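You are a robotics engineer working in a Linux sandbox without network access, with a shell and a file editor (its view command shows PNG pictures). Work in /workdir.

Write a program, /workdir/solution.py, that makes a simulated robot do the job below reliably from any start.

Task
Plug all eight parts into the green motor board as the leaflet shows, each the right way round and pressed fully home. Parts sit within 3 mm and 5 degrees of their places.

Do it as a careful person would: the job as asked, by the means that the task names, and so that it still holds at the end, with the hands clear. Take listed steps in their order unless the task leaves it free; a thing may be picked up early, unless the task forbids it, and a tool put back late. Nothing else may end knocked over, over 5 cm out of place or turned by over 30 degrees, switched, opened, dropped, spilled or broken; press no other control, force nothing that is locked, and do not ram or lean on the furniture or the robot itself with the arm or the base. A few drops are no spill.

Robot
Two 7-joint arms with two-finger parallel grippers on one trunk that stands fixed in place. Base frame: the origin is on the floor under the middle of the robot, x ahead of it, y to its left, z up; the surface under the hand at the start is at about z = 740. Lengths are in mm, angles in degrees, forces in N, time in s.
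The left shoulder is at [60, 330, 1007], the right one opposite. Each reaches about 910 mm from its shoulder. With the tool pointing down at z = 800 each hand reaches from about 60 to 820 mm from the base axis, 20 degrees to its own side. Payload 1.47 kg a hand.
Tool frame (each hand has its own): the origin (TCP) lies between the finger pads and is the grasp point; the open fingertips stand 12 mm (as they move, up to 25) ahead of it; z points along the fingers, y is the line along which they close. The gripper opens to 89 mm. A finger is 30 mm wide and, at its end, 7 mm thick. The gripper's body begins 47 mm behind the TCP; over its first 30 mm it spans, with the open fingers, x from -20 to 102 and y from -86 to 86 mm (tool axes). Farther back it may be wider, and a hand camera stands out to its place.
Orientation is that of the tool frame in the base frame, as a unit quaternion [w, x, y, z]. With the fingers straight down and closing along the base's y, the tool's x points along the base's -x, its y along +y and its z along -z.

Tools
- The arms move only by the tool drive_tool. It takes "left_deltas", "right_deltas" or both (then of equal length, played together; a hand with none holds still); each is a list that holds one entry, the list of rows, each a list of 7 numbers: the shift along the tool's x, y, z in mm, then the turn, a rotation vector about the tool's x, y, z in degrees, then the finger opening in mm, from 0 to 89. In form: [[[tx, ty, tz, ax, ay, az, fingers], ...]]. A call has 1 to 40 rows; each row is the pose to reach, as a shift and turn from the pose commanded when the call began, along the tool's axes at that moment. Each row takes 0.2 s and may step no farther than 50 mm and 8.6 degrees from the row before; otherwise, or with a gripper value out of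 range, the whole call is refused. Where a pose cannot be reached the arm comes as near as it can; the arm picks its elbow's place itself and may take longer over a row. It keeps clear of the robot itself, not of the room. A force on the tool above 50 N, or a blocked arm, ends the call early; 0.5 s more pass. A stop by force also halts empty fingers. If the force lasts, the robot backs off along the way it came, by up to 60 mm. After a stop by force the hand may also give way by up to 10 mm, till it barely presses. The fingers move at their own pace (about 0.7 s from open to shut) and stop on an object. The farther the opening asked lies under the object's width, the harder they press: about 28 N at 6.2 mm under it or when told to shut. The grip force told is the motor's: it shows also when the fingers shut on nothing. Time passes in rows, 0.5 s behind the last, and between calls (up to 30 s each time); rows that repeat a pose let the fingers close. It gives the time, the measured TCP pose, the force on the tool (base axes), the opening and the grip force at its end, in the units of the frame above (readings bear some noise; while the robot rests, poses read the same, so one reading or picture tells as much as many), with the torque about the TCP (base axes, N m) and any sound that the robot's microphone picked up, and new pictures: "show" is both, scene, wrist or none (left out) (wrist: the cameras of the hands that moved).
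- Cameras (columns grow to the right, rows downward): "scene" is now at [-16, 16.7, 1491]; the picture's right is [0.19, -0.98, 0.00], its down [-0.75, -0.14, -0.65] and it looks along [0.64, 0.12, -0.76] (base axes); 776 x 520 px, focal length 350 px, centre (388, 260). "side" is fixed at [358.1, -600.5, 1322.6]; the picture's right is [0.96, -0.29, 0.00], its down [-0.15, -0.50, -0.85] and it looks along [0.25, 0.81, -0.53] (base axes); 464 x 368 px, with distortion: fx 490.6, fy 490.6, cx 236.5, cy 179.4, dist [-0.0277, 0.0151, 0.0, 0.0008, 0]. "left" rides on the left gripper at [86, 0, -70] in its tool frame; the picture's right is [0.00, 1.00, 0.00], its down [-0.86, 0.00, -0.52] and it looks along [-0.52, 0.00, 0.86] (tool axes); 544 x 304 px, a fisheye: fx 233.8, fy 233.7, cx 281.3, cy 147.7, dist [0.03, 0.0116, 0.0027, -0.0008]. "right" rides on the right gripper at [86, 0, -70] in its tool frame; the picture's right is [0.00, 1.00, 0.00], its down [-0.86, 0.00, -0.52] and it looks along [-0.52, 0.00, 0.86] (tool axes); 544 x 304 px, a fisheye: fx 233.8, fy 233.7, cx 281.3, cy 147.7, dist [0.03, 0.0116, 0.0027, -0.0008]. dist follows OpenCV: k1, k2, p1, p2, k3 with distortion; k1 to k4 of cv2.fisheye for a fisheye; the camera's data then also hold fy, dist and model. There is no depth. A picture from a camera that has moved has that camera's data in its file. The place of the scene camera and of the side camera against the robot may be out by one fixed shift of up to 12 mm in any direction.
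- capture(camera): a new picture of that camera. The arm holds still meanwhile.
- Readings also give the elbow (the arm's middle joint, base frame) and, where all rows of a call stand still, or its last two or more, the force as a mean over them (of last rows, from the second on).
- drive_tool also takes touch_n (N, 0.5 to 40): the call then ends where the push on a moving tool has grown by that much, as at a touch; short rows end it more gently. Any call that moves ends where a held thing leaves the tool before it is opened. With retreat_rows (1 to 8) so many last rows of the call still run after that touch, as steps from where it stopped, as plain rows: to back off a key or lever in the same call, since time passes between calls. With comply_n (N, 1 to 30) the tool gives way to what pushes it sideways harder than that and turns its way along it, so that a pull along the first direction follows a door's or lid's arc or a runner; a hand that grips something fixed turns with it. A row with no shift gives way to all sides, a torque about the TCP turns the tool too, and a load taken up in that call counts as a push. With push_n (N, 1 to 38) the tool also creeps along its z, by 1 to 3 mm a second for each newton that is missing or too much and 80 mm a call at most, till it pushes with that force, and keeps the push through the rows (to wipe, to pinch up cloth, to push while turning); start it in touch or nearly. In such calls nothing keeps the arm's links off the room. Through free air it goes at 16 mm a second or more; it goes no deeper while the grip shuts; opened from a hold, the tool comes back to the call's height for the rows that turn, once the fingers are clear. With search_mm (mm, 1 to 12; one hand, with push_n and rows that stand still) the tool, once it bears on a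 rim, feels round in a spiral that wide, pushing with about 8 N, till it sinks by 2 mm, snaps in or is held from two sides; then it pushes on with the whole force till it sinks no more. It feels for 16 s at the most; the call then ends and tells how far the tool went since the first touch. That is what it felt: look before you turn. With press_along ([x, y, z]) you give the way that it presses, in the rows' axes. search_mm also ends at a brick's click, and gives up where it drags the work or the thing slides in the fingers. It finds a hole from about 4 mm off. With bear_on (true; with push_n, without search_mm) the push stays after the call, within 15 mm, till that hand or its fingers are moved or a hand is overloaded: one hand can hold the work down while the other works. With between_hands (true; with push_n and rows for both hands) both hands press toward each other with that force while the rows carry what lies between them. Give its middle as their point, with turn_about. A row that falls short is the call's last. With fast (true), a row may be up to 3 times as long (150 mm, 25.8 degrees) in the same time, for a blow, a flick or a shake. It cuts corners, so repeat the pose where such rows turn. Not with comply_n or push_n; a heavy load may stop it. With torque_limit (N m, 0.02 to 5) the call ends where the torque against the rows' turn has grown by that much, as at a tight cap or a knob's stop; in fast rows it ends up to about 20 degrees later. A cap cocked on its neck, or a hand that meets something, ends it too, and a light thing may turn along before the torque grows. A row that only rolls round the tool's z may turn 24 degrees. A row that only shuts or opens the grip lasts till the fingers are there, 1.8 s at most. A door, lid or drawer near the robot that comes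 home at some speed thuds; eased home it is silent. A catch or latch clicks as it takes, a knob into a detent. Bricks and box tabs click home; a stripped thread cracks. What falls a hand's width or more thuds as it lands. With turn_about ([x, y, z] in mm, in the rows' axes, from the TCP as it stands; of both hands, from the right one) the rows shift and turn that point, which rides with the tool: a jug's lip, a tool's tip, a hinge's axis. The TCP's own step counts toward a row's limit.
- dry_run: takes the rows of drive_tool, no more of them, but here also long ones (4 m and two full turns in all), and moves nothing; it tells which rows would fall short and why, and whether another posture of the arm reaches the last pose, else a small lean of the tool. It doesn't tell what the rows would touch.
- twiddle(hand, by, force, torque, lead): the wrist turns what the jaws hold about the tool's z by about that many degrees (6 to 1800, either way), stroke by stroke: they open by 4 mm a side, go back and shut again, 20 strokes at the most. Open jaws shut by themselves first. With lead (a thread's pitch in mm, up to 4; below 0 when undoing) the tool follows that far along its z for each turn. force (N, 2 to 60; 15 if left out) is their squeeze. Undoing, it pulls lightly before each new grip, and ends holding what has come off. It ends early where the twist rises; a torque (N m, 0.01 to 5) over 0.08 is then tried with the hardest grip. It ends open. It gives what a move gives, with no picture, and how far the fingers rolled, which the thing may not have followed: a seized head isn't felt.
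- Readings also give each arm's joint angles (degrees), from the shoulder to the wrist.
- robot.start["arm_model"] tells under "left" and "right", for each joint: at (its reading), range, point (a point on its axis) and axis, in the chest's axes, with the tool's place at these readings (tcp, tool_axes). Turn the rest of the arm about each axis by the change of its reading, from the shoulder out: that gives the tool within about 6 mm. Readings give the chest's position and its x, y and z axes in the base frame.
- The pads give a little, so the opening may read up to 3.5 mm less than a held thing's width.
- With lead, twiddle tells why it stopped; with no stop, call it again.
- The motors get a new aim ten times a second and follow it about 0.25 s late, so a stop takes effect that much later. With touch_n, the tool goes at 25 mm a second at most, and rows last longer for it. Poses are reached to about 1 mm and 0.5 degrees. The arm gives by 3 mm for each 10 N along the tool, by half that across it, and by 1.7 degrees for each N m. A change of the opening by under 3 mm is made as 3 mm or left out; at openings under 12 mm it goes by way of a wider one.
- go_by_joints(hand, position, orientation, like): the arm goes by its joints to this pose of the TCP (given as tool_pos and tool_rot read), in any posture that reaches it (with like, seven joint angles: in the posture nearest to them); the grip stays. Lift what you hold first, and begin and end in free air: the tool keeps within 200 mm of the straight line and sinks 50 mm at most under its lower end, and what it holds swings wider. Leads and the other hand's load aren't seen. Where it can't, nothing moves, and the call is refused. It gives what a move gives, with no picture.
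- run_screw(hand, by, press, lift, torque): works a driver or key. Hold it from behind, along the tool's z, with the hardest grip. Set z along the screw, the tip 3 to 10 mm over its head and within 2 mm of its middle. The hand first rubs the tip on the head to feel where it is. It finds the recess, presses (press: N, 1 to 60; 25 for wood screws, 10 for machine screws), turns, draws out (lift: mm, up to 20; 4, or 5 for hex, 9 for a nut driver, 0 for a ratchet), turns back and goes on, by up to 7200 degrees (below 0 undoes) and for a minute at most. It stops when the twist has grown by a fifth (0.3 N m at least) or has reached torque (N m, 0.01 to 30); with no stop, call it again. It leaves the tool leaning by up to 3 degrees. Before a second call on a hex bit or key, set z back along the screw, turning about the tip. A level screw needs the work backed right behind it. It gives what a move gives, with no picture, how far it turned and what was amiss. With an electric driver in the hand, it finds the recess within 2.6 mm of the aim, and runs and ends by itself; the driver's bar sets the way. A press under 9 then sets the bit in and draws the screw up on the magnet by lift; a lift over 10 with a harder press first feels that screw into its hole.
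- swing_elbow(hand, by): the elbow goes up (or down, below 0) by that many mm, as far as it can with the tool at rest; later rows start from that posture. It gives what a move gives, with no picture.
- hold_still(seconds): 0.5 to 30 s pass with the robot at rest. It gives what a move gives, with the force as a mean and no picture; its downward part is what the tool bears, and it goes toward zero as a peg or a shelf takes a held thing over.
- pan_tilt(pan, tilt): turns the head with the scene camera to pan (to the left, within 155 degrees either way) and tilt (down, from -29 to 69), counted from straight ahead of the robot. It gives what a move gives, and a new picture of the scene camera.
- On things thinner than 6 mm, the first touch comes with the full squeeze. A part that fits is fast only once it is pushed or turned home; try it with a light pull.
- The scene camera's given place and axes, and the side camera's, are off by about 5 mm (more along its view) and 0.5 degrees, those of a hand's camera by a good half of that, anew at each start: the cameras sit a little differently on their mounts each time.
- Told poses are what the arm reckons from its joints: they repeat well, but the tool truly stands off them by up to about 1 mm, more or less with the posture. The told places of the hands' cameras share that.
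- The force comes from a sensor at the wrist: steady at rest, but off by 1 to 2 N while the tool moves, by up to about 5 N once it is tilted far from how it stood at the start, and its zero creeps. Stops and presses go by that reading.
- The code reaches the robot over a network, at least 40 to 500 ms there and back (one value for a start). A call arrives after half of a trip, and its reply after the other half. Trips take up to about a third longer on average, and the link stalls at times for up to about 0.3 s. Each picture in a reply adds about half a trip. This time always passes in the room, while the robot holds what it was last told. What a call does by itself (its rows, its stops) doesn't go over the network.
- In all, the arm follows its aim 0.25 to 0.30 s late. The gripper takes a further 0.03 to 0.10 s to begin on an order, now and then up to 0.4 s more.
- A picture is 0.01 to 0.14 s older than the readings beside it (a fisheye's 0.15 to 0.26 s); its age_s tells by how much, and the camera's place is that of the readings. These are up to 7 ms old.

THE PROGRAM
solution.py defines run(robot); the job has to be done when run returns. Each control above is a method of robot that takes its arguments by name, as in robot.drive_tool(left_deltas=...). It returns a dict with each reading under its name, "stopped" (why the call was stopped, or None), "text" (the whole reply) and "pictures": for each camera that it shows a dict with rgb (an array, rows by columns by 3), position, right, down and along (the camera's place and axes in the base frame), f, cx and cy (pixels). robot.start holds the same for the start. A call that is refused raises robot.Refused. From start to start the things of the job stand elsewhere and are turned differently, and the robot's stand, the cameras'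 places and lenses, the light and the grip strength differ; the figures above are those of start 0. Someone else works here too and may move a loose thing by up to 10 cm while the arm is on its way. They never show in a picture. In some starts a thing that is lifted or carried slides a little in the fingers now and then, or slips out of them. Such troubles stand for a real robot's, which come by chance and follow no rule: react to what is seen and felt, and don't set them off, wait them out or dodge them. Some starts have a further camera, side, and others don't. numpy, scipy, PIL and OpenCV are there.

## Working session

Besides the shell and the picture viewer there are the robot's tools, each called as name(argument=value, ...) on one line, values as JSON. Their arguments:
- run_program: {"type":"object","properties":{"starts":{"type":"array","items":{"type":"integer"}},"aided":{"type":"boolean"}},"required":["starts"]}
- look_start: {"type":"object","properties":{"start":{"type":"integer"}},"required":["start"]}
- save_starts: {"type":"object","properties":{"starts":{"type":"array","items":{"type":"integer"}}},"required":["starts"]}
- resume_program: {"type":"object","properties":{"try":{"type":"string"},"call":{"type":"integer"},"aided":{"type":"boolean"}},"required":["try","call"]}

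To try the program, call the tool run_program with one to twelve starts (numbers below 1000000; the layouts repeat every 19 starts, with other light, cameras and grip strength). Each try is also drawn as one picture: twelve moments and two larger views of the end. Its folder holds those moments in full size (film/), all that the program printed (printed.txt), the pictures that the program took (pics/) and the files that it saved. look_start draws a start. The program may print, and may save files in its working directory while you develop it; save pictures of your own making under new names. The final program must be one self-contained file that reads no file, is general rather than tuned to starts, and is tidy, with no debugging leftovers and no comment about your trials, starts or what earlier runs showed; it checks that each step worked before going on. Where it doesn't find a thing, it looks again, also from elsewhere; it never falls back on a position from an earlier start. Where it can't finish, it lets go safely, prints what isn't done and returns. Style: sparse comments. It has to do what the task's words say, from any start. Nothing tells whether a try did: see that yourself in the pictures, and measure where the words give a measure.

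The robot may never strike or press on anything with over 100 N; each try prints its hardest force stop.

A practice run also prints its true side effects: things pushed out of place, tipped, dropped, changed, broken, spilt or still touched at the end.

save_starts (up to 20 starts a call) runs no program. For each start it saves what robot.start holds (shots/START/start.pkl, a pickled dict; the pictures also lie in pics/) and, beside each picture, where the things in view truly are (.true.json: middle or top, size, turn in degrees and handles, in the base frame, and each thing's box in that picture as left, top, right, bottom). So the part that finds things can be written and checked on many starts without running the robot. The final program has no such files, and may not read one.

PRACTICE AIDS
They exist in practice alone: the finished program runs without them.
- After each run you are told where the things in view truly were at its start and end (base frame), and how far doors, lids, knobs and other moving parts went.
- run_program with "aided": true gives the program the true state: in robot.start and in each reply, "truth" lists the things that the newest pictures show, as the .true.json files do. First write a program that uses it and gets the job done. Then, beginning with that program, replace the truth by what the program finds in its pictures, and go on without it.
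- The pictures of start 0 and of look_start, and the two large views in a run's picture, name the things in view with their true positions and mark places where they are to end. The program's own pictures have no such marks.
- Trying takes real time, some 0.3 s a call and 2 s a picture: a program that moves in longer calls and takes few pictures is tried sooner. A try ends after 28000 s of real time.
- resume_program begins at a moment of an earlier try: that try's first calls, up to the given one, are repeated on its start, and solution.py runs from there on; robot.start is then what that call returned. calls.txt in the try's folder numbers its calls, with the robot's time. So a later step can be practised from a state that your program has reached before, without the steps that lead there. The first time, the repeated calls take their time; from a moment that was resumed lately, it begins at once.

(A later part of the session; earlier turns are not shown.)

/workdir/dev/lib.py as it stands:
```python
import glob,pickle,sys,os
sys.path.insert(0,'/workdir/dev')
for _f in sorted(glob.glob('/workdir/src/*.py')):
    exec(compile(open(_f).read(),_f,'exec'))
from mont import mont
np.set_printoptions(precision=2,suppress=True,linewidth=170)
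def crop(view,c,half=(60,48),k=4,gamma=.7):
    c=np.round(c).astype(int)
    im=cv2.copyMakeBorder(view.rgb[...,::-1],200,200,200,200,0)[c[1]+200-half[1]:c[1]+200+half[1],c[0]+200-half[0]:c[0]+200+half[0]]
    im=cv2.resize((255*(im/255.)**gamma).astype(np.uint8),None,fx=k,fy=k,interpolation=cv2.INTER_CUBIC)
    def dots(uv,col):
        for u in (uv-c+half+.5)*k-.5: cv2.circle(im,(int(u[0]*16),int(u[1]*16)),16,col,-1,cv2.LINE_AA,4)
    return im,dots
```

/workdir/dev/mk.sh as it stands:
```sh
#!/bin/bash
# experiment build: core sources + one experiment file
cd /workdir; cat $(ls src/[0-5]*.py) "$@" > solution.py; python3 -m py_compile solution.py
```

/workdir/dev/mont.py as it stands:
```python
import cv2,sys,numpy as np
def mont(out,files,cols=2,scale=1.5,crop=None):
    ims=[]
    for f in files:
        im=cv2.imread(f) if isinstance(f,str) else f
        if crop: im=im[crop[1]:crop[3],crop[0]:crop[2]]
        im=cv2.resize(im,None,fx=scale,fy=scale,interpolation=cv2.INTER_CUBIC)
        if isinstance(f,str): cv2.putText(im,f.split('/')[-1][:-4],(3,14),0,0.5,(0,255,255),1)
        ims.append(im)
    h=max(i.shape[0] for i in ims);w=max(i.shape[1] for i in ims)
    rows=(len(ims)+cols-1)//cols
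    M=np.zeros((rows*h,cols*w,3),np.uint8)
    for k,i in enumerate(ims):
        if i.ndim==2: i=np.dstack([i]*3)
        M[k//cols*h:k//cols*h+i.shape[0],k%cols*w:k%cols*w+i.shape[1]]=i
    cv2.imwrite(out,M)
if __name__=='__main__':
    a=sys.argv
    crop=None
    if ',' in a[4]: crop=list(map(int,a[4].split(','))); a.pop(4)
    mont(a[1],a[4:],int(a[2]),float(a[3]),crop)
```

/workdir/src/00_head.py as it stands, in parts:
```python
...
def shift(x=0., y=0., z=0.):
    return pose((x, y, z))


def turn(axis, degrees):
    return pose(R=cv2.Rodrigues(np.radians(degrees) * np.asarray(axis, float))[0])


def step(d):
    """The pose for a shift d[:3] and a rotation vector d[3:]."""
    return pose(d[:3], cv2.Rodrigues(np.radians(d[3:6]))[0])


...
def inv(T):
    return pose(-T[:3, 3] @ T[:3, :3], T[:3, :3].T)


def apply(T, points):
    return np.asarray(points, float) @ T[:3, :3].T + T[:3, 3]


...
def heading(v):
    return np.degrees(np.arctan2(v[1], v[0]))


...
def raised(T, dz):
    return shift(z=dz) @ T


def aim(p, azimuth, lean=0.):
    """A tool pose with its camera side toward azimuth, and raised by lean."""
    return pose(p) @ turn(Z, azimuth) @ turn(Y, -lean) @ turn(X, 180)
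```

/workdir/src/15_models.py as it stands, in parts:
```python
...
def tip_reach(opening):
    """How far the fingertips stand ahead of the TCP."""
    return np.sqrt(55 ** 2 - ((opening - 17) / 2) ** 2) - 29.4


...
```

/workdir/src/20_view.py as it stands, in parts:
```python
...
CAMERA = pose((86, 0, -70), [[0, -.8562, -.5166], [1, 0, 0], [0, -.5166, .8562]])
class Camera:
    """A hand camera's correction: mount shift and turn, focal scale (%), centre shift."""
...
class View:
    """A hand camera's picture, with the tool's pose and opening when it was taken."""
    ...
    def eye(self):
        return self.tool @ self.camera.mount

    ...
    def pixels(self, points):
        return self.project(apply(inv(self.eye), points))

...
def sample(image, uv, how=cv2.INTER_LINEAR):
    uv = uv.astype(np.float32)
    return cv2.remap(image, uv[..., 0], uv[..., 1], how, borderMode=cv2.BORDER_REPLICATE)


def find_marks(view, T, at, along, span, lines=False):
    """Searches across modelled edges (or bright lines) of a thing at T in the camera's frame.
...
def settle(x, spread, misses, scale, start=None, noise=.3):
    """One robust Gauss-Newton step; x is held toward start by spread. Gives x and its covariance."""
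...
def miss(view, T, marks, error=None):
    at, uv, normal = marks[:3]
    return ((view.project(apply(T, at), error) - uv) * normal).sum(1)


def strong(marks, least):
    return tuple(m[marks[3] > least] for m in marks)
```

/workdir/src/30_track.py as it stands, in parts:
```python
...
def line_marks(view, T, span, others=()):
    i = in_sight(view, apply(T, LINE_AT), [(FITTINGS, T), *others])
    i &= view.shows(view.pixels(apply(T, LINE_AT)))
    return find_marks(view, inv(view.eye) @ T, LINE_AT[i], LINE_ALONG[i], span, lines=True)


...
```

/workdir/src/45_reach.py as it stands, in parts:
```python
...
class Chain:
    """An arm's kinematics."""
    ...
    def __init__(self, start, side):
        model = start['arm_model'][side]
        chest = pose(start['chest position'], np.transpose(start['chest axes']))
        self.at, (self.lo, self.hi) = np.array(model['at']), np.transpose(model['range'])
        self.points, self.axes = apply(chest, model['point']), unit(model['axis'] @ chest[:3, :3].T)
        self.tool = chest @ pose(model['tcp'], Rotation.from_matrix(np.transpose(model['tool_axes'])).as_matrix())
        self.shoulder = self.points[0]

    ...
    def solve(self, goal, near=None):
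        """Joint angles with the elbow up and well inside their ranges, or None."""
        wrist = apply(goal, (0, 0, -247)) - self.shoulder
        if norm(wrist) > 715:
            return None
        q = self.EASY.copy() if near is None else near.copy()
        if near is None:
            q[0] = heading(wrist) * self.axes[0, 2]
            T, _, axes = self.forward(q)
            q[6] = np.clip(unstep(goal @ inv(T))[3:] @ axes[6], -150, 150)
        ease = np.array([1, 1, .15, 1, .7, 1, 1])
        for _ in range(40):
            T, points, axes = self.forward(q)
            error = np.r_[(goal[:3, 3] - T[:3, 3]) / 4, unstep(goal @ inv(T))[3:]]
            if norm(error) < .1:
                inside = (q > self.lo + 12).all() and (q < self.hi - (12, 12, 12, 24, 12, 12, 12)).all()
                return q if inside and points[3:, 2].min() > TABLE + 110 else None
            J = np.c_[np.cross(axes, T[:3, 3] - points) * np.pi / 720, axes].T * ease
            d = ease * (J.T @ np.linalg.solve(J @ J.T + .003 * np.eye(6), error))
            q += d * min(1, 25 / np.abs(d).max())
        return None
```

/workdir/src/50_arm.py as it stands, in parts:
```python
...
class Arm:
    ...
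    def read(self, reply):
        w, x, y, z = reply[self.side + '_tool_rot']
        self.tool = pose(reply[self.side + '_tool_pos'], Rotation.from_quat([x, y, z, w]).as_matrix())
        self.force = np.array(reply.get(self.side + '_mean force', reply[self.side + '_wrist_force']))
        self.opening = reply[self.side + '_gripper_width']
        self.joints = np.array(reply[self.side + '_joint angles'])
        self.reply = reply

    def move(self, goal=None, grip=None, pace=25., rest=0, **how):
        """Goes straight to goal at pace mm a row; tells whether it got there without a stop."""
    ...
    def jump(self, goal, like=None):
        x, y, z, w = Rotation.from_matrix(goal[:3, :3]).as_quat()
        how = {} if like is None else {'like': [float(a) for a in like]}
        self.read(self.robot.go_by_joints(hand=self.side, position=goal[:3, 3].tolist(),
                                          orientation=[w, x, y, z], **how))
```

View /workdir/v/a.png

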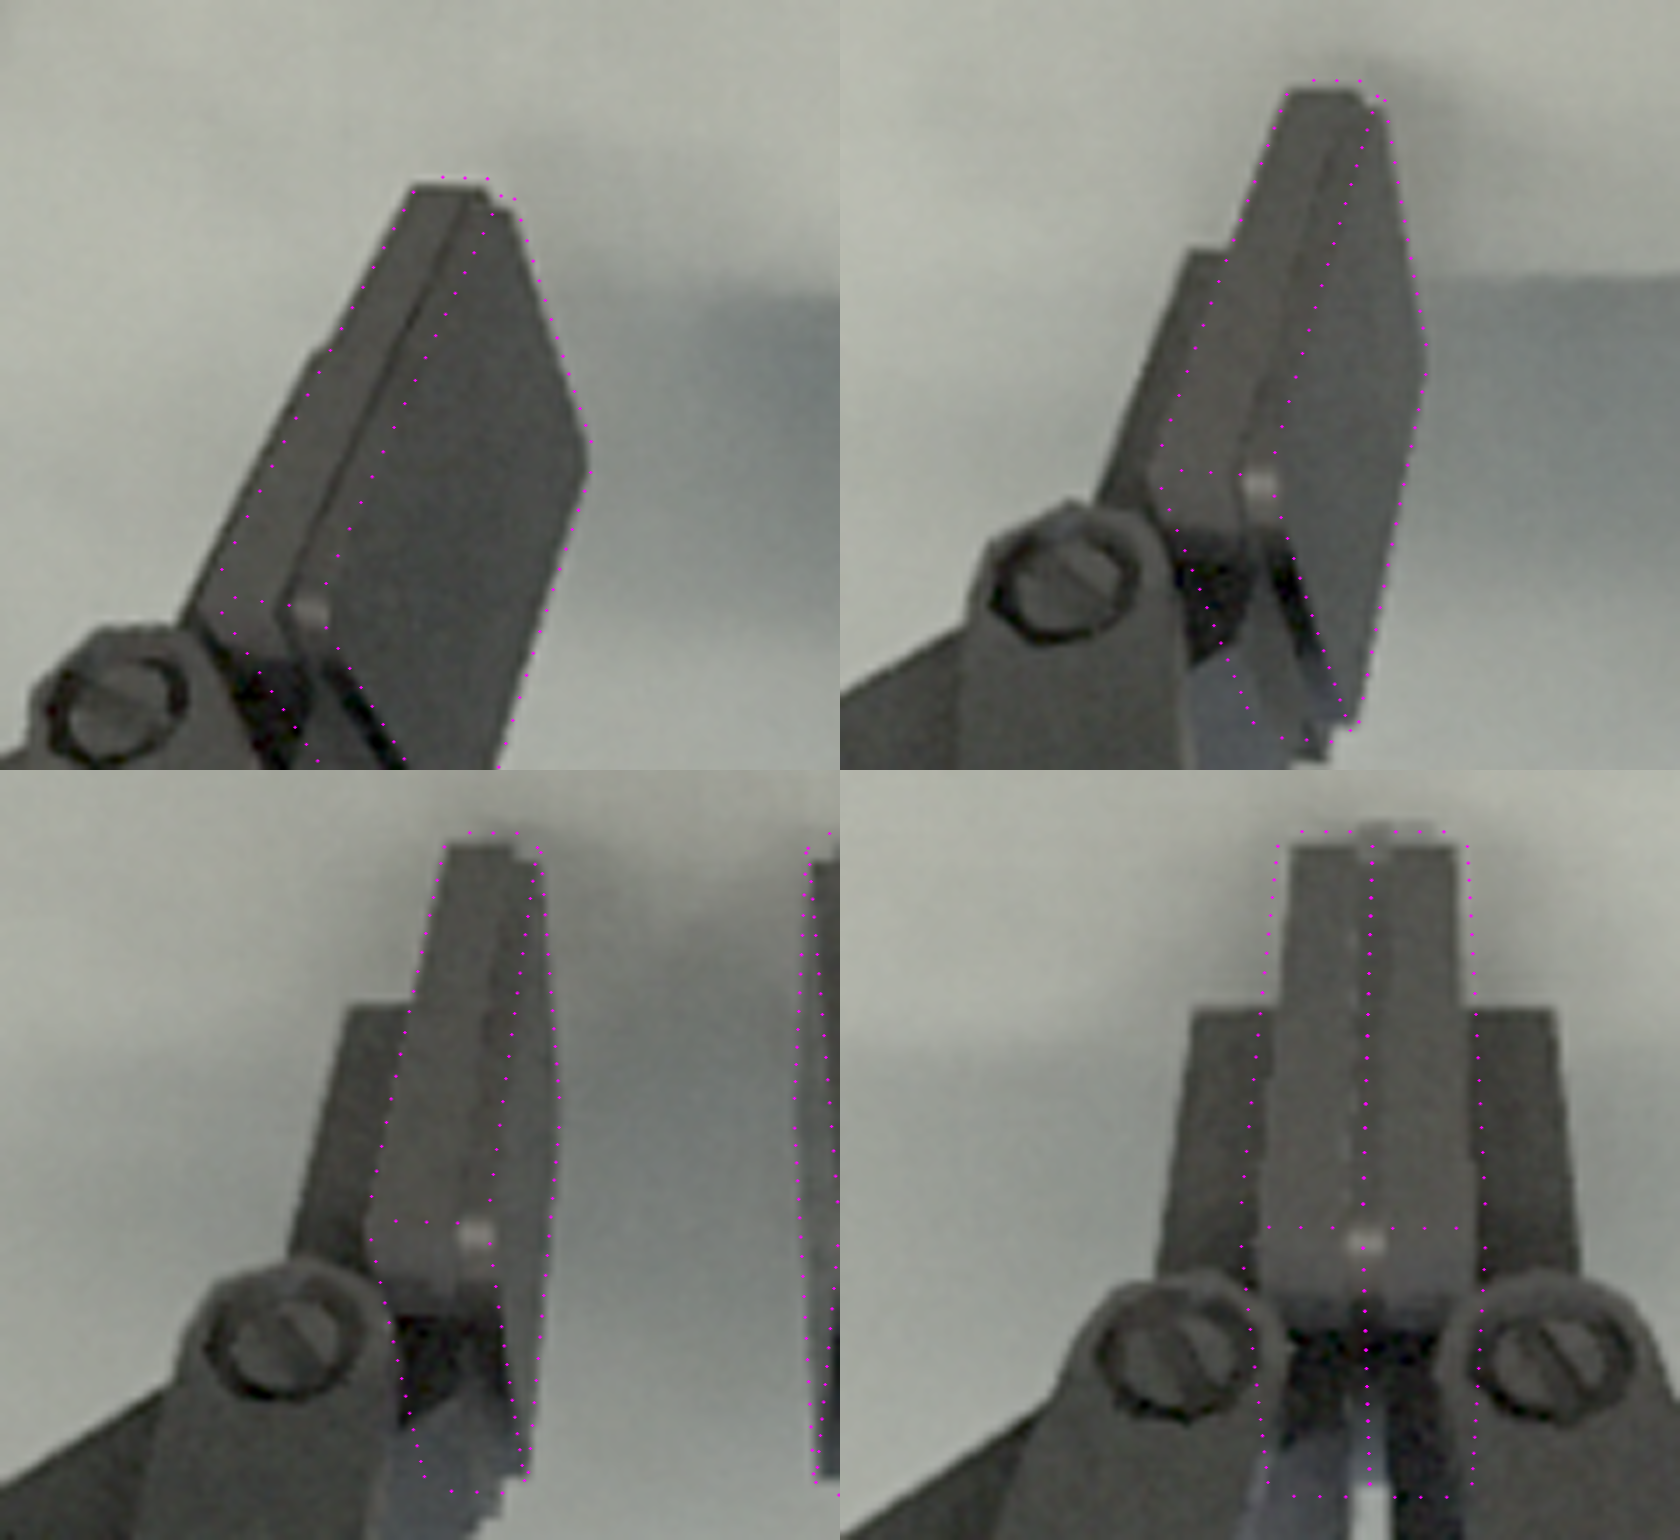

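```bash
cd /workdir; export OMP_NUM_THREADS=1 OPENBLAS_NUM_THREADS=1; cat > dev/t.py <<'E'
exec(open('dev/lib.py').read())
from scipy.optimize import least_squares
log=pickle.load(open('runs/006_start17/log.pkl','rb'))[:9]
e0=np.array([2.37, 0.89, -4.86, -0.15, 0.01, -0.02, 0.05, -1.08, -0.6])
def templ(w,p):
    # p: outer thickness, pad tip inset, pad back x, pad face, edge bias px, rib tip, rib outer
    t,w=tip_reach(w)-.85,w/2
    rows=[]
    for k in (-1,1):
        rows+=[(15,k*(w+p[0]),t-s,0,0,k) for s in np.arange(2,12.1,1.5)]
        rows+=[(15,k*(w+s),t,0,-1,0) for s in (3.4,4,4.6,5.2)]
        if w>5:
            rows+=[(s,k*(w+p[3]),t-p[1],-k,0,0) for s in np.arange(-12,11,3)]
            rows+=[(-p[2],k*(w+p[3]),t-s,0,0,-k) for s in np.arange(4,30,3)]
    r=np.array(rows,float); return r[:,:3],r[:,3:]
def go(ws,free,p0,verbose=True):
  x=np.r_[e0,p0]
  for span in (3,2,1.5):
    cam=Camera(x[:9]); V=[View(e['pic'],np.eye(4),e['w'],cam) for e in log if round(e['w']) in ws]
    M=[find_marks(v,inv(v.eye),*templ(v.opening,x[9:]),span) for v in V]
    def res(y):
        z=x.copy(); z[free]=y; T=inv(CAMERA@step(z[:6]))
        return np.concatenate([(miss(v,T,(templ(v.opening,z[9:])[0],m[1],m[2]),z[:9])+z[13])*(m[3]>20) for v,m in zip(V,M)])
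    s=least_squares(res,x[free],loss='soft_l1',f_scale=.2); x[free]=s.x
  print(ws,x,np.abs(s.fun).mean().round(3))
  if verbose:
    i=0
    for v,m in zip(V,M):
        n=len(m[0]); r=s.fun[i:i+n]; i+=n; h=n//2
        print('  ',v.opening,[np.array([q[:7].mean(),q[7:11].mean(),q[11:19].mean() if h>11 else 0,q[19:].mean() if h>11 else 0]) for q in (r[:h],r[h:])])
  return x
x=go((89,70,50,35,25,20,12,6,0),[0,1,2,9,10,11,13],[7,1,14,0,0])
x=go((89,70,50,35,25,20),[0,1,2,9,10,11,13],[7,1,14,0,0])
x=go((89,70,50,35,25,20),[0,1,2,5,9,10,11,12,13],[7,1,14,0,0],0)
for ws in ((89,),(89,35),(89,20),(50,),(35,)): go(ws,[0,1,2,13],x[9:],0)
E
python3 dev/t.py
```

```text
(89, 70, 50, 35, 25, 20, 12, 6, 0) [ 2.19  0.39 -1.93 -0.15  0.01 -0.02  0.05 -1.08 -0.6   6.91 -1.51 15.44  0.   -0.03] 0.166
   88.7 [array([-0.01, -0.78, -0.02,  0.05]), array([-0.19, -0.5 ,  0.13,  0.17])]
   70.0 [array([ 0.14, -0.47, -0.15, -0.1 ]), array([ 0.12, -0.59, -0.13, -0.14])]
   50.0 [array([-0.04, -0.16, -0.  , -0.02]), array([ 0.04, -0.05, -0.04, -0.08])]
   34.9 [array([-0.12, -0.1 ,  0.1 , -0.01]), array([-0.16, -0.08,  0.07,  0.02])]
   24.8 [array([-0.22,  0.05,  0.23,  0.25]), array([-0.1 ,  0.12,  0.1 ,  0.16])]
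   20.1 [array([ 0.02,  0.03,  0.  , -0.19]), array([ 0.16, -0.03, -0.01, -0.21])]
   12.1 [array([ 0.1 ,  0.39,  0.02, -0.1 ]), array([0.16, 0.45, 0.03, 0.01])]
   6.0 [array([0.01, 0.2 , 0.  , 0.  ]), array([0.  , 0.23, 0.  , 0.  ])]
   0.0 [array([0.43, 0.44, 0.  , 0.  ]), array([0.  , 0.59, 0.  , 0.  ])]
(89, 70, 50, 35, 25, 20) [ 2.19  0.45 -2.31 -0.15  0.01 -0.02  0.05 -1.08 -0.6   6.99 -1.18 15.33  0.   -0.04] 0.145
   88.7 [array([-0.07, -0.56,  0.  ,  0.06]), array([-0.24, -0.33,  0.13,  0.17])]
   70.0 [array([ 0.17, -0.32, -0.15, -0.13]), array([ 0.08, -0.37, -0.12, -0.11])]
   50.0 [array([-0.01,  0.07, -0.01, -0.01]), array([ 0.06,  0.15, -0.04, -0.08])]
   34.9 [array([-0.07,  0.13,  0.09, -0.03]), array([-0.11,  0.07,  0.09,  0.05])]
   24.8 [array([-0.15,  0.13,  0.23,  0.2 ]), array([-0.03,  0.31,  0.05,  0.18])]
   20.1 [array([ 0.11,  0.11,  0.  , -0.2 ]), array([ 0.26,  0.07, -0.02, -0.21])]
(89, 70, 50, 35, 25, 20) [ 2.19  0.83 -2.59 -0.15  0.01 -0.01  0.05 -1.08 -0.6   7.35 -0.84 15.54 -0.43 -0.83] 0.147
(89,) [ 2.14  0.98 -2.56 -0.15  0.01 -0.02  0.05 -1.08 -0.6   7.35 -0.84 15.54 -0.43 -0.87] 0.067
(89, 35) [ 2.16  0.91 -2.5  -0.15  0.01 -0.02  0.05 -1.08 -0.6   7.35 -0.84 15.54 -0.43 -0.85] 0.102
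(89, 20) [ 2.17  0.87 -2.53 -0.15  0.01 -0.02  0.05 -1.08 -0.6   7.35 -0.84 15.54 -0.43 -0.82] 0.148
(50,) [ 2.2   0.76 -2.61 -0.15  0.01 -0.02  0.05 -1.08 -0.6   7.35 -0.84 15.54 -0.43 -0.81] 0.075
(35,) [ 2.17  0.79 -2.28 -0.15  0.01 -0.02  0.05 -1.08 -0.6   7.35 -0.84 15.54 -0.43 -0.82] 0.09
```

```bash
cd /workdir; sed -i 's/> 715:/> 730:/; s/(12, 12, 12, 24, 12, 12, 12)/12/; s/q > self.lo + 12)/q > self.lo + (12, 12, 12, 38, 12, 12, 12))/; s/TABLE + 110/TABLE + 90/' src/45_reach.py
cat > dev/e11.py <<'E'

import pickle
def run(robot):
    np.set_printoptions(precision=1, suppress=True)
    L, R = Arm(robot, 'left'), Arm(robot, 'right')
    log = []
    tr = robot.start['truth']
    for a in (L, R): a.chain = Chain(robot.start, a.side)
    def look(a, tag):
        v = a.look(); log.append((a.side, tag, v.data, v.tool, v.opening, a.reply.get('truth')))
    def go(a, T):
        q = a.chain.solve(T)
        if q is None: print('no ik', T[:3, 3]); return False
        try: a.jump(T, q)
        except robot.Refused as e: print(e); return False
        return True
    b = [t for t in tr if t['name'] == 'motor board'][0]
    B = shift(*b['centre'][:2], 757.6) @ turn(Z, b['yaw'])
    m = np.array([t for t in tr if t['name'] == 'module board'][0]['centre'][:2])
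    for a, y in ((L, 250), (R, -170)):
        go(a, aim((390, y, 805), 0))
        for g in (89, 35):
            a.move(grip=g, rest=4); look(a, 'fingers')
        a.move(raised(a.tool, 120), grip=89)
    go(L, aim((300, 450, 950), 0))
    rad = heading(m - (60, -330))
    for az, lean, h, back in ((0, 0, 150, 0), (0, 0, 110, 70), (80, 0, 110, 40), (-80, 0, 110, 40), (0, 25, 110, 90), (0, 25, 70, 60)):
        u = turn(Z, rad)[:3, 0]
        if go(R, aim(np.r_[m, 752 + h] - back * u, rad + az, lean)): look(R, 'tray')
    go(R, aim((300, -450, 950), 0))
    spot = apply(B, (5, 0, 0)); rad = heading(spot[:2] - (60, 330))
    spot = apply(B, (-37, 25, 0))
    go(L, aim(spot + (0, 0, 130), rad)); look(L, 'board')
    L.move(grip=20, rest=3)
    L.move(aim(spot + (0, 0, 60), rad - 140))
    for az in (-140, -70, 0, 70, 140):
        L.move(aim(spot + (0, 0, 60), rad + az)); look(L, 'yaw')
    L.move(aim(spot + (0, 0, 60), rad + 20))
    az = min((b['yaw'] + k for k in (-270, -90, 90, 270)), key=lambda a: abs(a - rad))
    L.move(aim(spot + (0, 0, 55), az), grip=0, rest=3); look(L, 'above')
    L.move(aim(spot + (0, 0, 30), az), pace=10)
    L.move(aim(spot + (0, 0, 20), az), pace=.6, touch_n=3); look(L, 'touch')
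    L.move(rest=5, push_n=6); look(L, 'push'); print(L.tool[:3, 3], L.force)
    L.move(raised(L.tool, 120), grip=19)
    if len([t for t in tr if t['name'] == 'fuse' and t['tilt'] > 50]) and b['yaw'] == -137:
        P = np.array([420, -60, 800.])
        A = aim(P, 38, 60); A = A @ shift(z=-25)
        Bt = aim(P, 38, -30) @ shift(z=-25 - 17)
        go(R, raised(A, 60)); R.move(A, grip=19); print(R.tool[:3, 3] - A[:3, 3], R.joints)
        go(L, Bt @ shift(z=-80))
        for d in (-40, -20, -10, -5, 0):
            L.move(Bt @ shift(z=d), pace=5, touch_n=3); print(d, apply(inv(Bt), L.tool[:3, 3]), L.reply['stopped'], L.joints)
        look(L, 'hand'); look(R, 'hand')
        L.move(Bt @ shift(z=8), pace=1, touch_n=3); print(apply(inv(Bt), L.tool[:3, 3]), L.reply['stopped'])
        L.move(Bt @ shift(z=-60))
    pickle.dump(log, open('log.pkl', 'wb'))
E
dev/mk.sh dev/e11.py
```

```text
(no output)
```

run_program(starts=[0,7,8,13,15,16,6,14], aided=true)

```text
start 0: the program ran to its end; ended at 116 s after 60 calls; force stops 0; side effects: none; picture: runs/012_start0/film.png
truly, at the start (base frame, mm): motor board middle [634.0, 141.0, 759.0], turned -137.0 degrees; processor module middle [547.0, -37.0, 762.0], turned -90.0 degrees; motor driver middle [653.0, -25.0, 763.0], turned -90.0 degrees; motor driver middle [653.0, -80.0, 763.0], turned -90.0 degrees; motor driver middle [653.0, -135.0, 763.0], turned -90.0 degrees; relay middle [585.0, -45.0, 761.0], turned 102.0 degrees; fuse middle [622.0, -31.0, 754.0], turned 21.0 degrees; terminal plug middle [600.0, -135.0, 762.0], turned -90.0 degrees; speed knob middle [547.0, -122.0, 760.0], turned -90.0 degrees; module board middle [595.0, -80.0, 749.0], turned -90.0 degrees
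truly, at the end (base frame, mm): motor board middle [634.0, 141.0, 759.0], turned -137.0 degrees; processor module middle [547.0, -37.0, 762.0], turned -90.0 degrees; motor driver middle [653.0, -25.0, 763.0], turned -90.0 degrees; motor driver middle [653.0, -80.0, 763.0], turned -90.0 degrees; motor driver middle [653.0, -135.0, 763.0], turned -90.0 degrees; relay middle [585.0, -45.0, 761.0], turned 102.0 degrees; fuse middle [622.0, -31.0, 754.0], turned 21.0 degrees; terminal plug middle [600.0, -135.0, 762.0], turned -90.0 degrees; speed knob middle [547.0, -122.0, 760.0], turned -90.0 degrees; module board middle [595.0, -80.0, 749.0], turned -90.0 degrees
[678.5 147.7 782.8] [-3.6  1.4  6.3]
no ik [402.9 -73.3 872.5]
[-0.1 -0.2 -1.9] [ 15.4  36.6  20.  163.6   0.5 -77.7 -13.6]
-40 [  0.3  -0.8 -39.5] None [ 28.5  25.8   4.1 100.9  28.9  67.   55.6]
-20 [  0.3   0.2 -20.6] None [ 31.   26.8   2.4 102.3  30.4  64.8  54.7]
-10 [-0.5 -0.2 -9.7] None [ 31.6  27.4   2.6 102.8  30.4  63.6  55.1]
-5 [ 0.4  0.7 -5.6] None [ 31.5  27.6   2.9 103.3  30.9  62.8  54.4]
0 [-0.2 -0.6  0.3] None [ 31.7  27.8   3.  104.   31.2  62.   54.2]
[-0.1  0.3  4.5] stopped in row 8 (left hand): the force on the tool changed by as much as was asked (hand on the other arm); the commanded pose now lies on the row's line, as far along as the tool got

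start 7: the program ran to its end; ended at 96 s after 49 calls; force stops 0; side effects: none; picture: runs/012_start7/film.png
truly, at the start (base frame, mm): motor board middle [537.0, 288.0, 759.0], turned -141.0 degrees; processor module middle [547.0, 63.0, 762.0], turned -90.0 degrees; motor driver middle [653.0, 75.0, 763.0], turned -90.0 degrees; motor driver middle [653.0, 20.0, 763.0], turned -90.0 degrees; motor driver middle [653.0, -35.0, 763.0], turned -90.0 degrees; relay middle [601.0, 63.0, 761.0], turned -134.0 degrees; fuse middle [638.0, 39.0, 754.0], turned -92.0 degrees; terminal plug middle [600.0, -35.0, 762.0], turned -90.0 degrees; speed knob middle [555.0, -38.0, 760.0], turned 51.0 degrees; module board middle [595.0, 20.0, 749.0], turned -90.0 degrees
truly, at the end (base frame, mm): motor board middle [537.0, 287.0, 759.0], turned -141.0 degrees; processor module middle [547.0, 63.0, 762.0], turned -90.0 degrees; motor driver middle [653.0, 75.0, 763.0], turned -90.0 degrees; motor driver middle [653.0, 20.0, 763.0], turned -90.0 degrees; motor driver middle [653.0, -35.0, 763.0], turned -90.0 degrees; relay middle [601.0, 63.0, 761.0], turned -134.0 degrees; fuse middle [638.0, 39.0, 754.0], turned -92.0 degrees; terminal plug middle [600.0, -35.0, 762.0], turned -90.0 degrees; speed knob middle [555.0, -38.0, 760.0], turned 51.0 degrees; controller leaflet middle [857.0, 330.0, 873.0], turned -88.0 degrees; module board middle [595.0, 20.0, 749.0], turned -90.0 degrees
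[582.2 292.  782.7] [-1.2 -0.3  6.4]

start 8: the program ran to its end; ended at 94 s after 49 calls; force stops 0; side effects: none; picture: runs/012_start8/film.png
truly, at the start (base frame, mm): motor board middle [598.0, 236.0, 759.0], turned -33.0 degrees; processor module middle [547.0, 13.0, 762.0], turned -90.0 degrees; motor driver middle [653.0, 25.0, 763.0], turned -90.0 degrees; motor driver middle [653.0, -30.0, 763.0], turned -90.0 degrees; motor driver middle [653.0, -85.0, 763.0], turned -90.0 degrees; relay middle [600.0, 25.0, 767.0], turned -90.0 degrees; fuse middle [600.0, -30.0, 762.0], turned -90.0 degrees; terminal plug middle [601.0, -63.0, 759.0], turned -61.0 degrees; speed knob middle [551.0, -54.0, 760.0], turned -175.0 degrees; module board middle [595.0, -30.0, 749.0], turned -90.0 degrees
truly, at the end (base frame, mm): motor board middle [622.0, 172.0, 759.0], turned -43.0 degrees; processor module middle [547.0, 13.0, 762.0], turned -90.0 degrees; motor driver middle [653.0, 25.0, 763.0], turned -90.0 degrees; motor driver middle [653.0, -30.0, 763.0], turned -90.0 degrees; motor driver middle [653.0, -85.0, 763.0], turned -90.0 degrees; relay middle [600.0, 25.0, 767.0], turned -90.0 degrees; fuse middle [600.0, -30.0, 762.0], turned -90.0 degrees; terminal plug middle [601.0, -63.0, 759.0], turned -61.0 degrees; speed knob middle [551.0, -54.0, 760.0], turned -175.0 degrees; controller leaflet middle [848.0, 224.0, 873.0], turned -86.0 degrees; module board middle [595.0, -30.0, 749.0], turned -90.0 degrees
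[581.  276.6 771.8] [-1.2 -0.3  6.6]

start 13: the program ran to its end; ended at 99 s after 49 calls; force stops 0; side effects: none; picture: runs/012_start13/film.png
truly, at the start (base frame, mm): motor board middle [603.0, 148.0, 759.0], turned -19.0 degrees; processor module middle [549.0, -25.0, 762.0], turned 41.0 degrees; motor driver middle [653.0, -27.0, 763.0], turned -95.0 degrees; motor driver middle [648.0, -82.0, 763.0], turned -95.0 degrees; motor driver middle [643.0, -137.0, 763.0], turned -95.0 degrees; relay middle [600.0, -23.0, 767.0], turned -95.0 degrees; fuse middle [567.0, -75.0, 754.0], turned 19.0 degrees; terminal plug middle [590.0, -132.0, 762.0], turned -95.0 degrees; speed knob middle [539.0, -115.0, 760.0], turned -95.0 degrees; controller leaflet middle [874.0, 187.0, 873.0], turned -86.0 degrees; module board middle [590.0, -77.0, 749.0], turned -95.0 degrees
truly, at the end (base frame, mm): motor board middle [603.0, 148.0, 759.0], turned -19.0 degrees; processor module middle [549.0, -25.0, 762.0], turned 41.0 degrees; motor driver middle [653.0, -27.0, 763.0], turned -95.0 degrees; motor driver middle [648.0, -82.0, 763.0], turned -95.0 degrees; motor driver middle [643.0, -137.0, 763.0], turned -95.0 degrees; relay middle [600.0, -23.0, 767.0], turned -95.0 degrees; fuse middle [567.0, -75.0, 754.0], turned 19.0 degrees; terminal plug middle [590.0, -132.0, 762.0], turned -95.0 degrees; speed knob middle [539.0, -115.0, 760.0], turned -95.0 degrees; controller leaflet middle [874.0, 187.0, 873.0], turned -86.0 degrees; module board middle [590.0, -77.0, 749.0], turned -95.0 degrees
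[576.1 183.7 783.8] [-3.2  1.   6.2]

start 15: the program ran to its end; ended at 105 s after 49 calls; force stops 0; side effects: none; picture: runs/012_start15/film.png
truly, at the start (base frame, mm): motor board middle [554.0, 210.0, 759.0], turned 101.0 degrees; processor module middle [537.0, -40.0, 762.0], turned -87.0 degrees; motor driver middle [643.0, -22.0, 763.0], turned -87.0 degrees; motor driver middle [645.0, -77.0, 763.0], turned -87.0 degrees; motor driver middle [648.0, -132.0, 763.0], turned -87.0 degrees; relay middle [604.0, -20.0, 761.0], turned 86.0 degrees; fuse middle [593.0, -79.0, 762.0], turned -87.0 degrees; terminal plug middle [572.0, -115.0, 759.0], turned -173.0 degrees; speed knob middle [542.0, -124.0, 760.0], turned -87.0 degrees; module board middle [588.0, -80.0, 749.0], turned -87.0 degrees
truly, at the end (base frame, mm): motor board middle [553.0, 210.0, 759.0], turned 101.0 degrees; processor module middle [537.0, -40.0, 762.0], turned -87.0 degrees; motor driver middle [643.0, -22.0, 763.0], turned -87.0 degrees; motor driver middle [645.0, -77.0, 763.0], turned -87.0 degrees; motor driver middle [648.0, -132.0, 763.0], turned -87.0 degrees; relay middle [604.0, -20.0, 761.0], turned 86.0 degrees; fuse middle [593.0, -79.0, 762.0], turned -87.0 degrees; terminal plug middle [598.0, -131.0, 759.0], turned -171.0 degrees; speed knob middle [542.0, -124.0, 760.0], turned -87.0 degrees; module board middle [588.0, -80.0, 749.0], turned -87.0 degrees; controller leaflet middle [850.0, 228.0, 873.0], turned -81.0 degrees
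[536.7 168.9 782.3] [-3.1  0.9  6. ]

start 16: the program ran to its end; ended at 95 s after 49 calls; force stops 0; side effects: none; picture: runs/012_start16/film.png
truly, at the start (base frame, mm): motor board middle [634.0, 175.0, 759.0], turned -26.0 degrees; processor module middle [547.0, -37.0, 762.0], turned -90.0 degrees; motor driver middle [653.0, -25.0, 763.0], turned -90.0 degrees; motor driver middle [653.0, -80.0, 763.0], turned -90.0 degrees; motor driver middle [653.0, -135.0, 763.0], turned -90.0 degrees; relay middle [600.0, -25.0, 767.0], turned -90.0 degrees; fuse middle [629.0, -82.0, 754.0], turned 0.0 degrees; terminal plug middle [584.0, -135.0, 759.0], turned -11.0 degrees; speed knob middle [543.0, -94.0, 760.0], turned -136.0 degrees; module board middle [595.0, -80.0, 749.0], turned -90.0 degrees
truly, at the end (base frame, mm): motor board middle [634.0, 175.0, 759.0], turned -26.0 degrees; processor module middle [547.0, -37.0, 762.0], turned -90.0 degrees; motor driver middle [653.0, -25.0, 763.0], turned -90.0 degrees; motor driver middle [653.0, -80.0, 763.0], turned -90.0 degrees; motor driver middle [653.0, -135.0, 763.0], turned -90.0 degrees; relay middle [600.0, -25.0, 767.0], turned -90.0 degrees; fuse middle [629.0, -82.0, 754.0], turned 0.0 degrees; terminal plug middle [584.0, -135.0, 759.0], turned -12.0 degrees; speed knob middle [559.0, -120.0, 760.0], turned -136.0 degrees; controller leaflet middle [874.0, 168.0, 873.0], turned -91.0 degrees; module board middle [595.0, -80.0, 749.0], turned -90.0 degrees
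[611.8 213.5 782.1] [-2.5  0.5  5.4]

start 6: the program ran to its end; ended at 93 s after 49 calls; force stops 0; side effects: none; picture: runs/012_start6/film.png
truly, at the start (base frame, mm): motor board middle [561.0, 269.0, 759.0], turned 75.0 degrees; processor module middle [535.0, 5.0, 762.0], turned -87.0 degrees; motor driver middle [641.0, 23.0, 763.0], turned -87.0 degrees; motor driver middle [643.0, -32.0, 763.0], turned -87.0 degrees; motor driver middle [646.0, -87.0, 763.0], turned -87.0 degrees; relay middle [603.0, -33.0, 767.0], turned -100.0 degrees; fuse middle [569.0, 9.0, 754.0], turned 3.0 degrees; terminal plug middle [593.0, -89.0, 762.0], turned -87.0 degrees; speed knob middle [560.0, -61.0, 760.0], turned -175.0 degrees; module board middle [585.0, -35.0, 749.0], turned -87.0 degrees
truly, at the end (base frame, mm): motor board middle [560.0, 269.0, 759.0], turned 75.0 degrees; processor module middle [535.0, 5.0, 762.0], turned -87.0 degrees; motor driver middle [641.0, 23.0, 763.0], turned -87.0 degrees; motor driver middle [643.0, -32.0, 763.0], turned -87.0 degrees; motor driver middle [646.0, -87.0, 763.0], turned -87.0 degrees; relay middle [603.0, -33.0, 767.0], turned -100.0 degrees; fuse middle [569.0, 9.0, 754.0], turned 3.0 degrees; terminal plug middle [593.0, -89.0, 762.0], turned -87.0 degrees; speed knob middle [560.0, -61.0, 760.0], turned -175.0 degrees; module board middle [585.0, -35.0, 749.0], turned -87.0 degrees; controller leaflet middle [849.0, 222.0, 873.0], turned -89.0 degrees
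[527.2 240.1 782.8] [-1.5  1.   5.5]

start 14: the program ran to its end; ended at 89 s after 49 calls; force stops 0; side effects: none; picture: runs/012_start14/film.png
truly, at the start (base frame, mm): motor board middle [613.0, 69.0, 759.0], turned 115.0 degrees; processor module middle [541.0, -143.0, 762.0], turned -89.0 degrees; motor driver middle [647.0, -129.0, 763.0], turned -89.0 degrees; motor driver middle [648.0, -184.0, 763.0], turned -89.0 degrees; motor driver middle [648.0, -239.0, 763.0], turned -89.0 degrees; relay middle [594.0, -130.0, 767.0], turned -89.0 degrees; fuse middle [586.0, -166.0, 754.0], turned 164.0 degrees; terminal plug middle [595.0, -240.0, 762.0], turned -89.0 degrees; speed knob middle [542.0, -227.0, 760.0], turned -89.0 degrees; module board middle [590.0, -185.0, 749.0], turned -89.0 degrees; controller leaflet middle [854.0, 55.0, 873.0], turned -94.0 degrees
truly, at the end (base frame, mm): motor board middle [611.0, 70.0, 759.0], turned 115.0 degrees; processor module middle [541.0, -143.0, 762.0], turned -89.0 degrees; motor driver middle [647.0, -129.0, 763.0], turned -89.0 degrees; motor driver middle [648.0, -184.0, 763.0], turned -89.0 degrees; motor driver middle [648.0, -239.0, 763.0], turned -89.0 degrees; relay middle [594.0, -130.0, 767.0], turned -89.0 degrees; fuse middle [586.0, -166.0, 754.0], turned 164.0 degrees; terminal plug middle [595.0, -240.0, 762.0], turned -89.0 degrees; speed knob middle [542.0, -227.0, 760.0], turned -89.0 degrees; controller leaflet middle [854.0, 55.0, 873.0], turned -94.0 degrees; module board middle [590.0, -185.0, 749.0], turned -89.0 degrees
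[606.4  25.  782.7] [-1.7  1.3  5.8]
```

```bash
cd /workdir; export OMP_NUM_THREADS=1 OPENBLAS_NUM_THREADS=1; cat > dev/cal.py <<'E'
exec(open('dev/lib.py').read())
out={}
for s in (0,7,13,15,16,6,14):
    log=[e for e in pickle.load(open(f'runs/012_start{s}/log.pkl','rb')) if e[0]=='left']
    L=[e for e in log if e[1] in('board','yaw','above')]
    b=[t for t in L[0][5] if t['name']=='motor board'][0]
    push=[e for e in log if e[1]=='push'][0][3]
    B=shift(*b['centre'][:2],push[2,3]-25.0)@turn(Z,b['yaw'])@shift(-37,25)
    cam=Camera(); V=[View(e[2],e[3],e[4],cam) for e in L]
    n=len(V)
    x=np.zeros(15+6*n); spread=np.r_[Camera.SPREAD,3,3,.05,.3,.3,2,np.tile([.15,.15,.15,.05,.05,.05],n)]
    spread[15:21]=[.6,.6,.6,.1,.1,.1]
    def poses(x): 
        m=CAMERA@step(x[:6]); return [inv(v.tool@step(x[15+6*i:21+6*i])@m)@B@step(x[9:15])@shift(37,-25) for i,v in enumerate(V)]
    for span in (9,7,5,3,2,1.5,1.5):
        cam.__init__(x[:9].copy())
        M=[strong(line_marks(v,v.eye@T,span),6) for v,T in zip(V,poses(x))]
        f=lambda x: np.concatenate([miss(v,T,m,x[:9]) for v,T,m in zip(V,poses(x),M)])
        x,cov=settle(x,spread,f,span*.5)
    print(s,x[:9],x[9:15],np.sqrt(np.diag(cov))[:9],np.median(np.abs(f(x))).round(2),sum(len(m[0]) for m in M))
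    out[s]=x[:9]
pickle.dump(out,open('dev/cals.pkl','wb'))
E
python3 dev/cal.py
```

```text
0 [ 2.06 -0.49  1.67  0.25 -0.15 -0.15  0.19 -0.99 -0.36] [0.25 0.61 0.   0.09 0.03 0.08] [0.6  0.12 0.3  0.14 0.22 0.34 0.19 0.58 0.58] 0.08 1612
7 [-0.84  2.91  1.22 -0.07  0.1   0.11  0.37 -0.6  -0.2 ] [-0.36 -0.11 -0.    0.04  0.05  0.37] [0.59 0.13 0.31 0.14 0.23 0.34 0.2  0.63 0.61] 0.09 1452
13 [-0.74 -1.66 -3.53 -0.25 -0.3  -0.17  0.12 -0.27 -0.1 ] [ 0.35  0.55 -0.   -0.05 -0.12 -0.23] [0.63 0.13 0.34 0.15 0.23 0.34 0.21 0.62 0.63] 0.1 1367
15 [-1.25 -2.09  1.    0.09 -0.16 -0.02  0.27 -1.16 -0.22] [-0.85 -0.08  0.   -0.    0.12  0.5 ] [0.62 0.12 0.29 0.14 0.22 0.34 0.19 0.62 0.57] 0.09 1667
16 [-1.26 -0.12 -2.02  0.12 -0.15 -0.09  0.38 -0.38 -0.57] [0.19 0.19 0.   0.01 0.02 0.29] [0.61 0.12 0.32 0.14 0.22 0.34 0.2  0.58 0.61] 0.1 1624
6 [ 0.44 -3.09 -0.46  0.02 -0.15 -0.11 -0.15 -0.57  0.16] [-0.12 -0.3   0.   -0.02  0.    0.56] [0.62 0.12 0.3  0.14 0.22 0.34 0.19 0.59 0.59] 0.09 1588
14 [ 2.64  0.54 -2.34  0.05 -0.06 -0.01  0.16 -1.72 -0.04] [ 0.2   0.1  -0.    0.04  0.07  0.42] [0.61 0.13 0.32 0.14 0.23 0.34 0.2  0.61 0.63] 0.09 1544
```

```bash
cd /workdir; export OMP_NUM_THREADS=1 OPENBLAS_NUM_THREADS=1; cat > dev/t.py <<'E'
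exec(open('dev/lib.py').read())
from scipy.optimize import least_squares
cals=pickle.load(open('dev/cals.pkl','rb'))
def templ(w,p):
    # outer, front x, tip, pad face, pad tip, pad back x
    t,w=tip_reach(w),w/2
    rows=[]
    for k in (-1,1):
        rows+=[(p[1],k*(w+p[0]),t-s,0,0,k) for s in np.arange(3,14,1.5)]
        rows+=[(p[1],k*(w+s),t-p[2],0,1,0) for s in (3.4,4,4.6,5.2)]
        rows+=[(s,k*(w+p[3]),t-p[4],k,0,0) for s in np.arange(-12,11,3)]
        rows+=[(-p[5],k*(w+p[3]),t-s,0,0,-k) for s in np.arange(5,30,3)]
    r=np.array(rows,float); return r[:,:3],r[:,3:]
V=[]
for s,e in cals.items():
    cam=Camera(e)
    V+=[View(d[2],np.eye(4),d[4],cam) for d in pickle.load(open(f'runs/012_start{s}/log.pkl','rb')) if d[0]=='left' and d[1]=='fingers']
print([v.opening for v in V])
v=V[0]; at,al=templ(89,[7,15,1,0,2,14]); m=find_marks(v,inv(v.eye),at,al,2)
print((sample(v.soft,(m[1]+2*m[2])[None])-sample(v.soft,(m[1]-2*m[2])[None]))[0,:,1].round())
x=np.r_[7,15,1.5,0,2,14,np.zeros(7)]
for span in (3,2,1.5):
    M=[find_marks(v,inv(v.eye),*templ(v.opening,x),span) for v in V]
    res=lambda x: np.r_[np.concatenate([(miss(v,inv(v.eye),(templ(v.opening,x)[0],m[1],m[2]))+x[6+i//2])*(m[3]>20) for i,(v,m) in enumerate(zip(V,M))]),x[6:]*1.5]
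    s=least_squares(res,x,loss='soft_l1',f_scale=.3); x=s.x
print(x,np.abs(s.fun).mean())
r=s.fun[:-7].reshape(len(V),2,-1)
for v,q in zip(V,r): print(v.opening,*[np.array([h[:8].mean(),h[8:12].mean(),h[12:20].mean(),h[20:].mean()]) for h in q])
P=x[:6]
pts=np.array([[0,0,20],[0,0,60],[0,0,150],[60,0,45.]])
for i,(s,e) in enumerate(cals.items()):
    y=np.array([0,0,0,0,-.1,0,.2,-.7,-.2]); y0=y.copy(); cam=Camera(y); W=[View(v.data,np.eye(4),v.opening,cam) for v in V[2*i:2*i+2]]
    y=np.r_[y,0]; y0=y.copy()
    for span in (12,8,5,3,2,1.5):
        cam.__init__(y[:9]); M=[strong(find_marks(v,inv(v.eye),*templ(v.opening,P),span),20) for v in W]
        f=lambda y: np.concatenate([miss(v,inv(CAMERA@step(y[:6])),m,y[:9])+y[9] for v,m in zip(W,M)])
        y,cov=settle(y,[4,4,4,.1,.1,.2,.05,.2,.2,.4],f,span*.5,y0)
    cam.__init__(y[:9])
    print(s,y,(y[:3]-e[:3]),(W[0].pixels(pts)-V[2*i].pixels(pts)).ravel().round(1))
E
python3 dev/t.py
```

```text
[88.7, 34.7, 88.8, 35.3, 88.9, 35.0, 88.7, 35.4, 88.8, 34.7, 88.8, 35.2, 88.8, 34.8]
[ 68.  67.  68.  68.  67.  64.  62.  63. -76. -73. -72. -70. -45. -45. -46. -46. -49. -52. -55. -62.  49.  52.  55.  58.  61.  60.  58.  57.  59.  90.  89.  89.  90.
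  87.  88.  86.  85. -91. -89. -88. -87. -73. -74. -72. -76. -79. -81. -84. -87.  75.  80.  87.  84.  85.  89.  89.  85.  80.]
[ 6.95 15.85  2.54  0.2   1.22 14.43  0.17  0.04 -0.01  0.09  0.16  0.08  0.16] 0.23019022462866653
88.7 [ 0.22 -0.28  0.13 -0.35] [-0.52  1.06 -0.05  0.71]
34.7 [-0.18 -0.16 -0.13 -0.02] [-0.17  0.24 -0.08  0.58]
88.8 [ 0.04  0.07 -0.2   0.12] [-0.08  0.23 -0.25  0.13]
35.3 [ 0.15 -0.12 -0.17  0.05] [ 0.25 -0.3   0.08 -0.1 ]
88.9 [-0.05  0.51  0.12  0.07] [-0.06 -0.02 -0.09 -0.1 ]
35.0 [ 0.2   0.07 -0.07  0.01] [-0.01 -0.25 -0.09 -0.03]
88.7 [-0.02  0.42  0.24 -0.42] [-0.66  0.5  -0.15  0.41]
35.4 [ 0.28 -0.24  0.41 -0.58] [-0.07 -0.14  0.15 -0.08]
88.8 [ 0.33 -0.28  0.32 -0.62] [-0.41  0.51  0.07  0.2 ]
34.7 [-0.09 -0.21  0.12 -0.27] [-0.15 -0.05  0.01  0.26]
88.8 [ 0.51 -0.14  0.18 -0.47] [-0.2   0.33 -0.27  0.34]
35.2 [ 0.23 -0.32  0.07 -0.22] [-0.01 -0.47 -0.18  0.24]
88.8 [ 0.09  0.07 -0.12 -0.11] [ 0.16  0.26  0.14 -0.02]
34.8 [-0.24 -0.27 -0.32  0.13] [ 0.18 -0.22  0.11 -0.03]
0 [ 2.3  -0.63  1.91  0.06 -0.13  0.19  0.2  -0.68 -0.17  0.1 ] [ 0.24 -0.14  0.24] [ 0.1 -0.2 -0.1 -0.4 -0.3 -0.5 -0.7 -0.5]
7 [-0.53  3.17  1.54  0.09 -0.06  0.16  0.2  -0.74 -0.15 -0.02] [0.31 0.26 0.32] [-0.1  0.3  0.   0.4  0.1  0.5 -0.2  0.2]
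13 [-1.21 -1.1  -3.86  0.04 -0.21 -0.31  0.2  -0.6  -0.18  0.04] [-0.47  0.56 -0.33] [ 0.1  0.  -0.   0.3 -0.1  0.6  0.4  0.2]
15 [-1.19 -1.83  0.89  0.14 -0.1   0.07  0.2  -0.69 -0.13  0.18] [ 0.06  0.27 -0.1 ] [ 0.2 -0.3  0.2 -0.1  0.1  0.1  0.  -0.1]
16 [-1.23 -0.14 -1.97 -0.   -0.2   0.14  0.2  -0.61 -0.2   0.24] [ 0.03 -0.03  0.05] [ 0.1 -0.2 -0.  -0.1 -0.2 -0.1 -0.4  0. ]
6 [ 0.36 -3.26 -0.94  0.06 -0.15  0.03  0.2  -0.65 -0.17  0.09] [-0.08 -0.17 -0.48] [ 0.2  0.1  0.1  0.1 -0.1 -0.1 -0.1  0.2]
14 [ 3.2   0.44 -2.4   0.06 -0.02  0.11  0.2  -0.77 -0.17  0.17] [ 0.57 -0.09 -0.07] [-0.2  0.  -0.   0.   0.1 -0.  -0.5  0.1]
```

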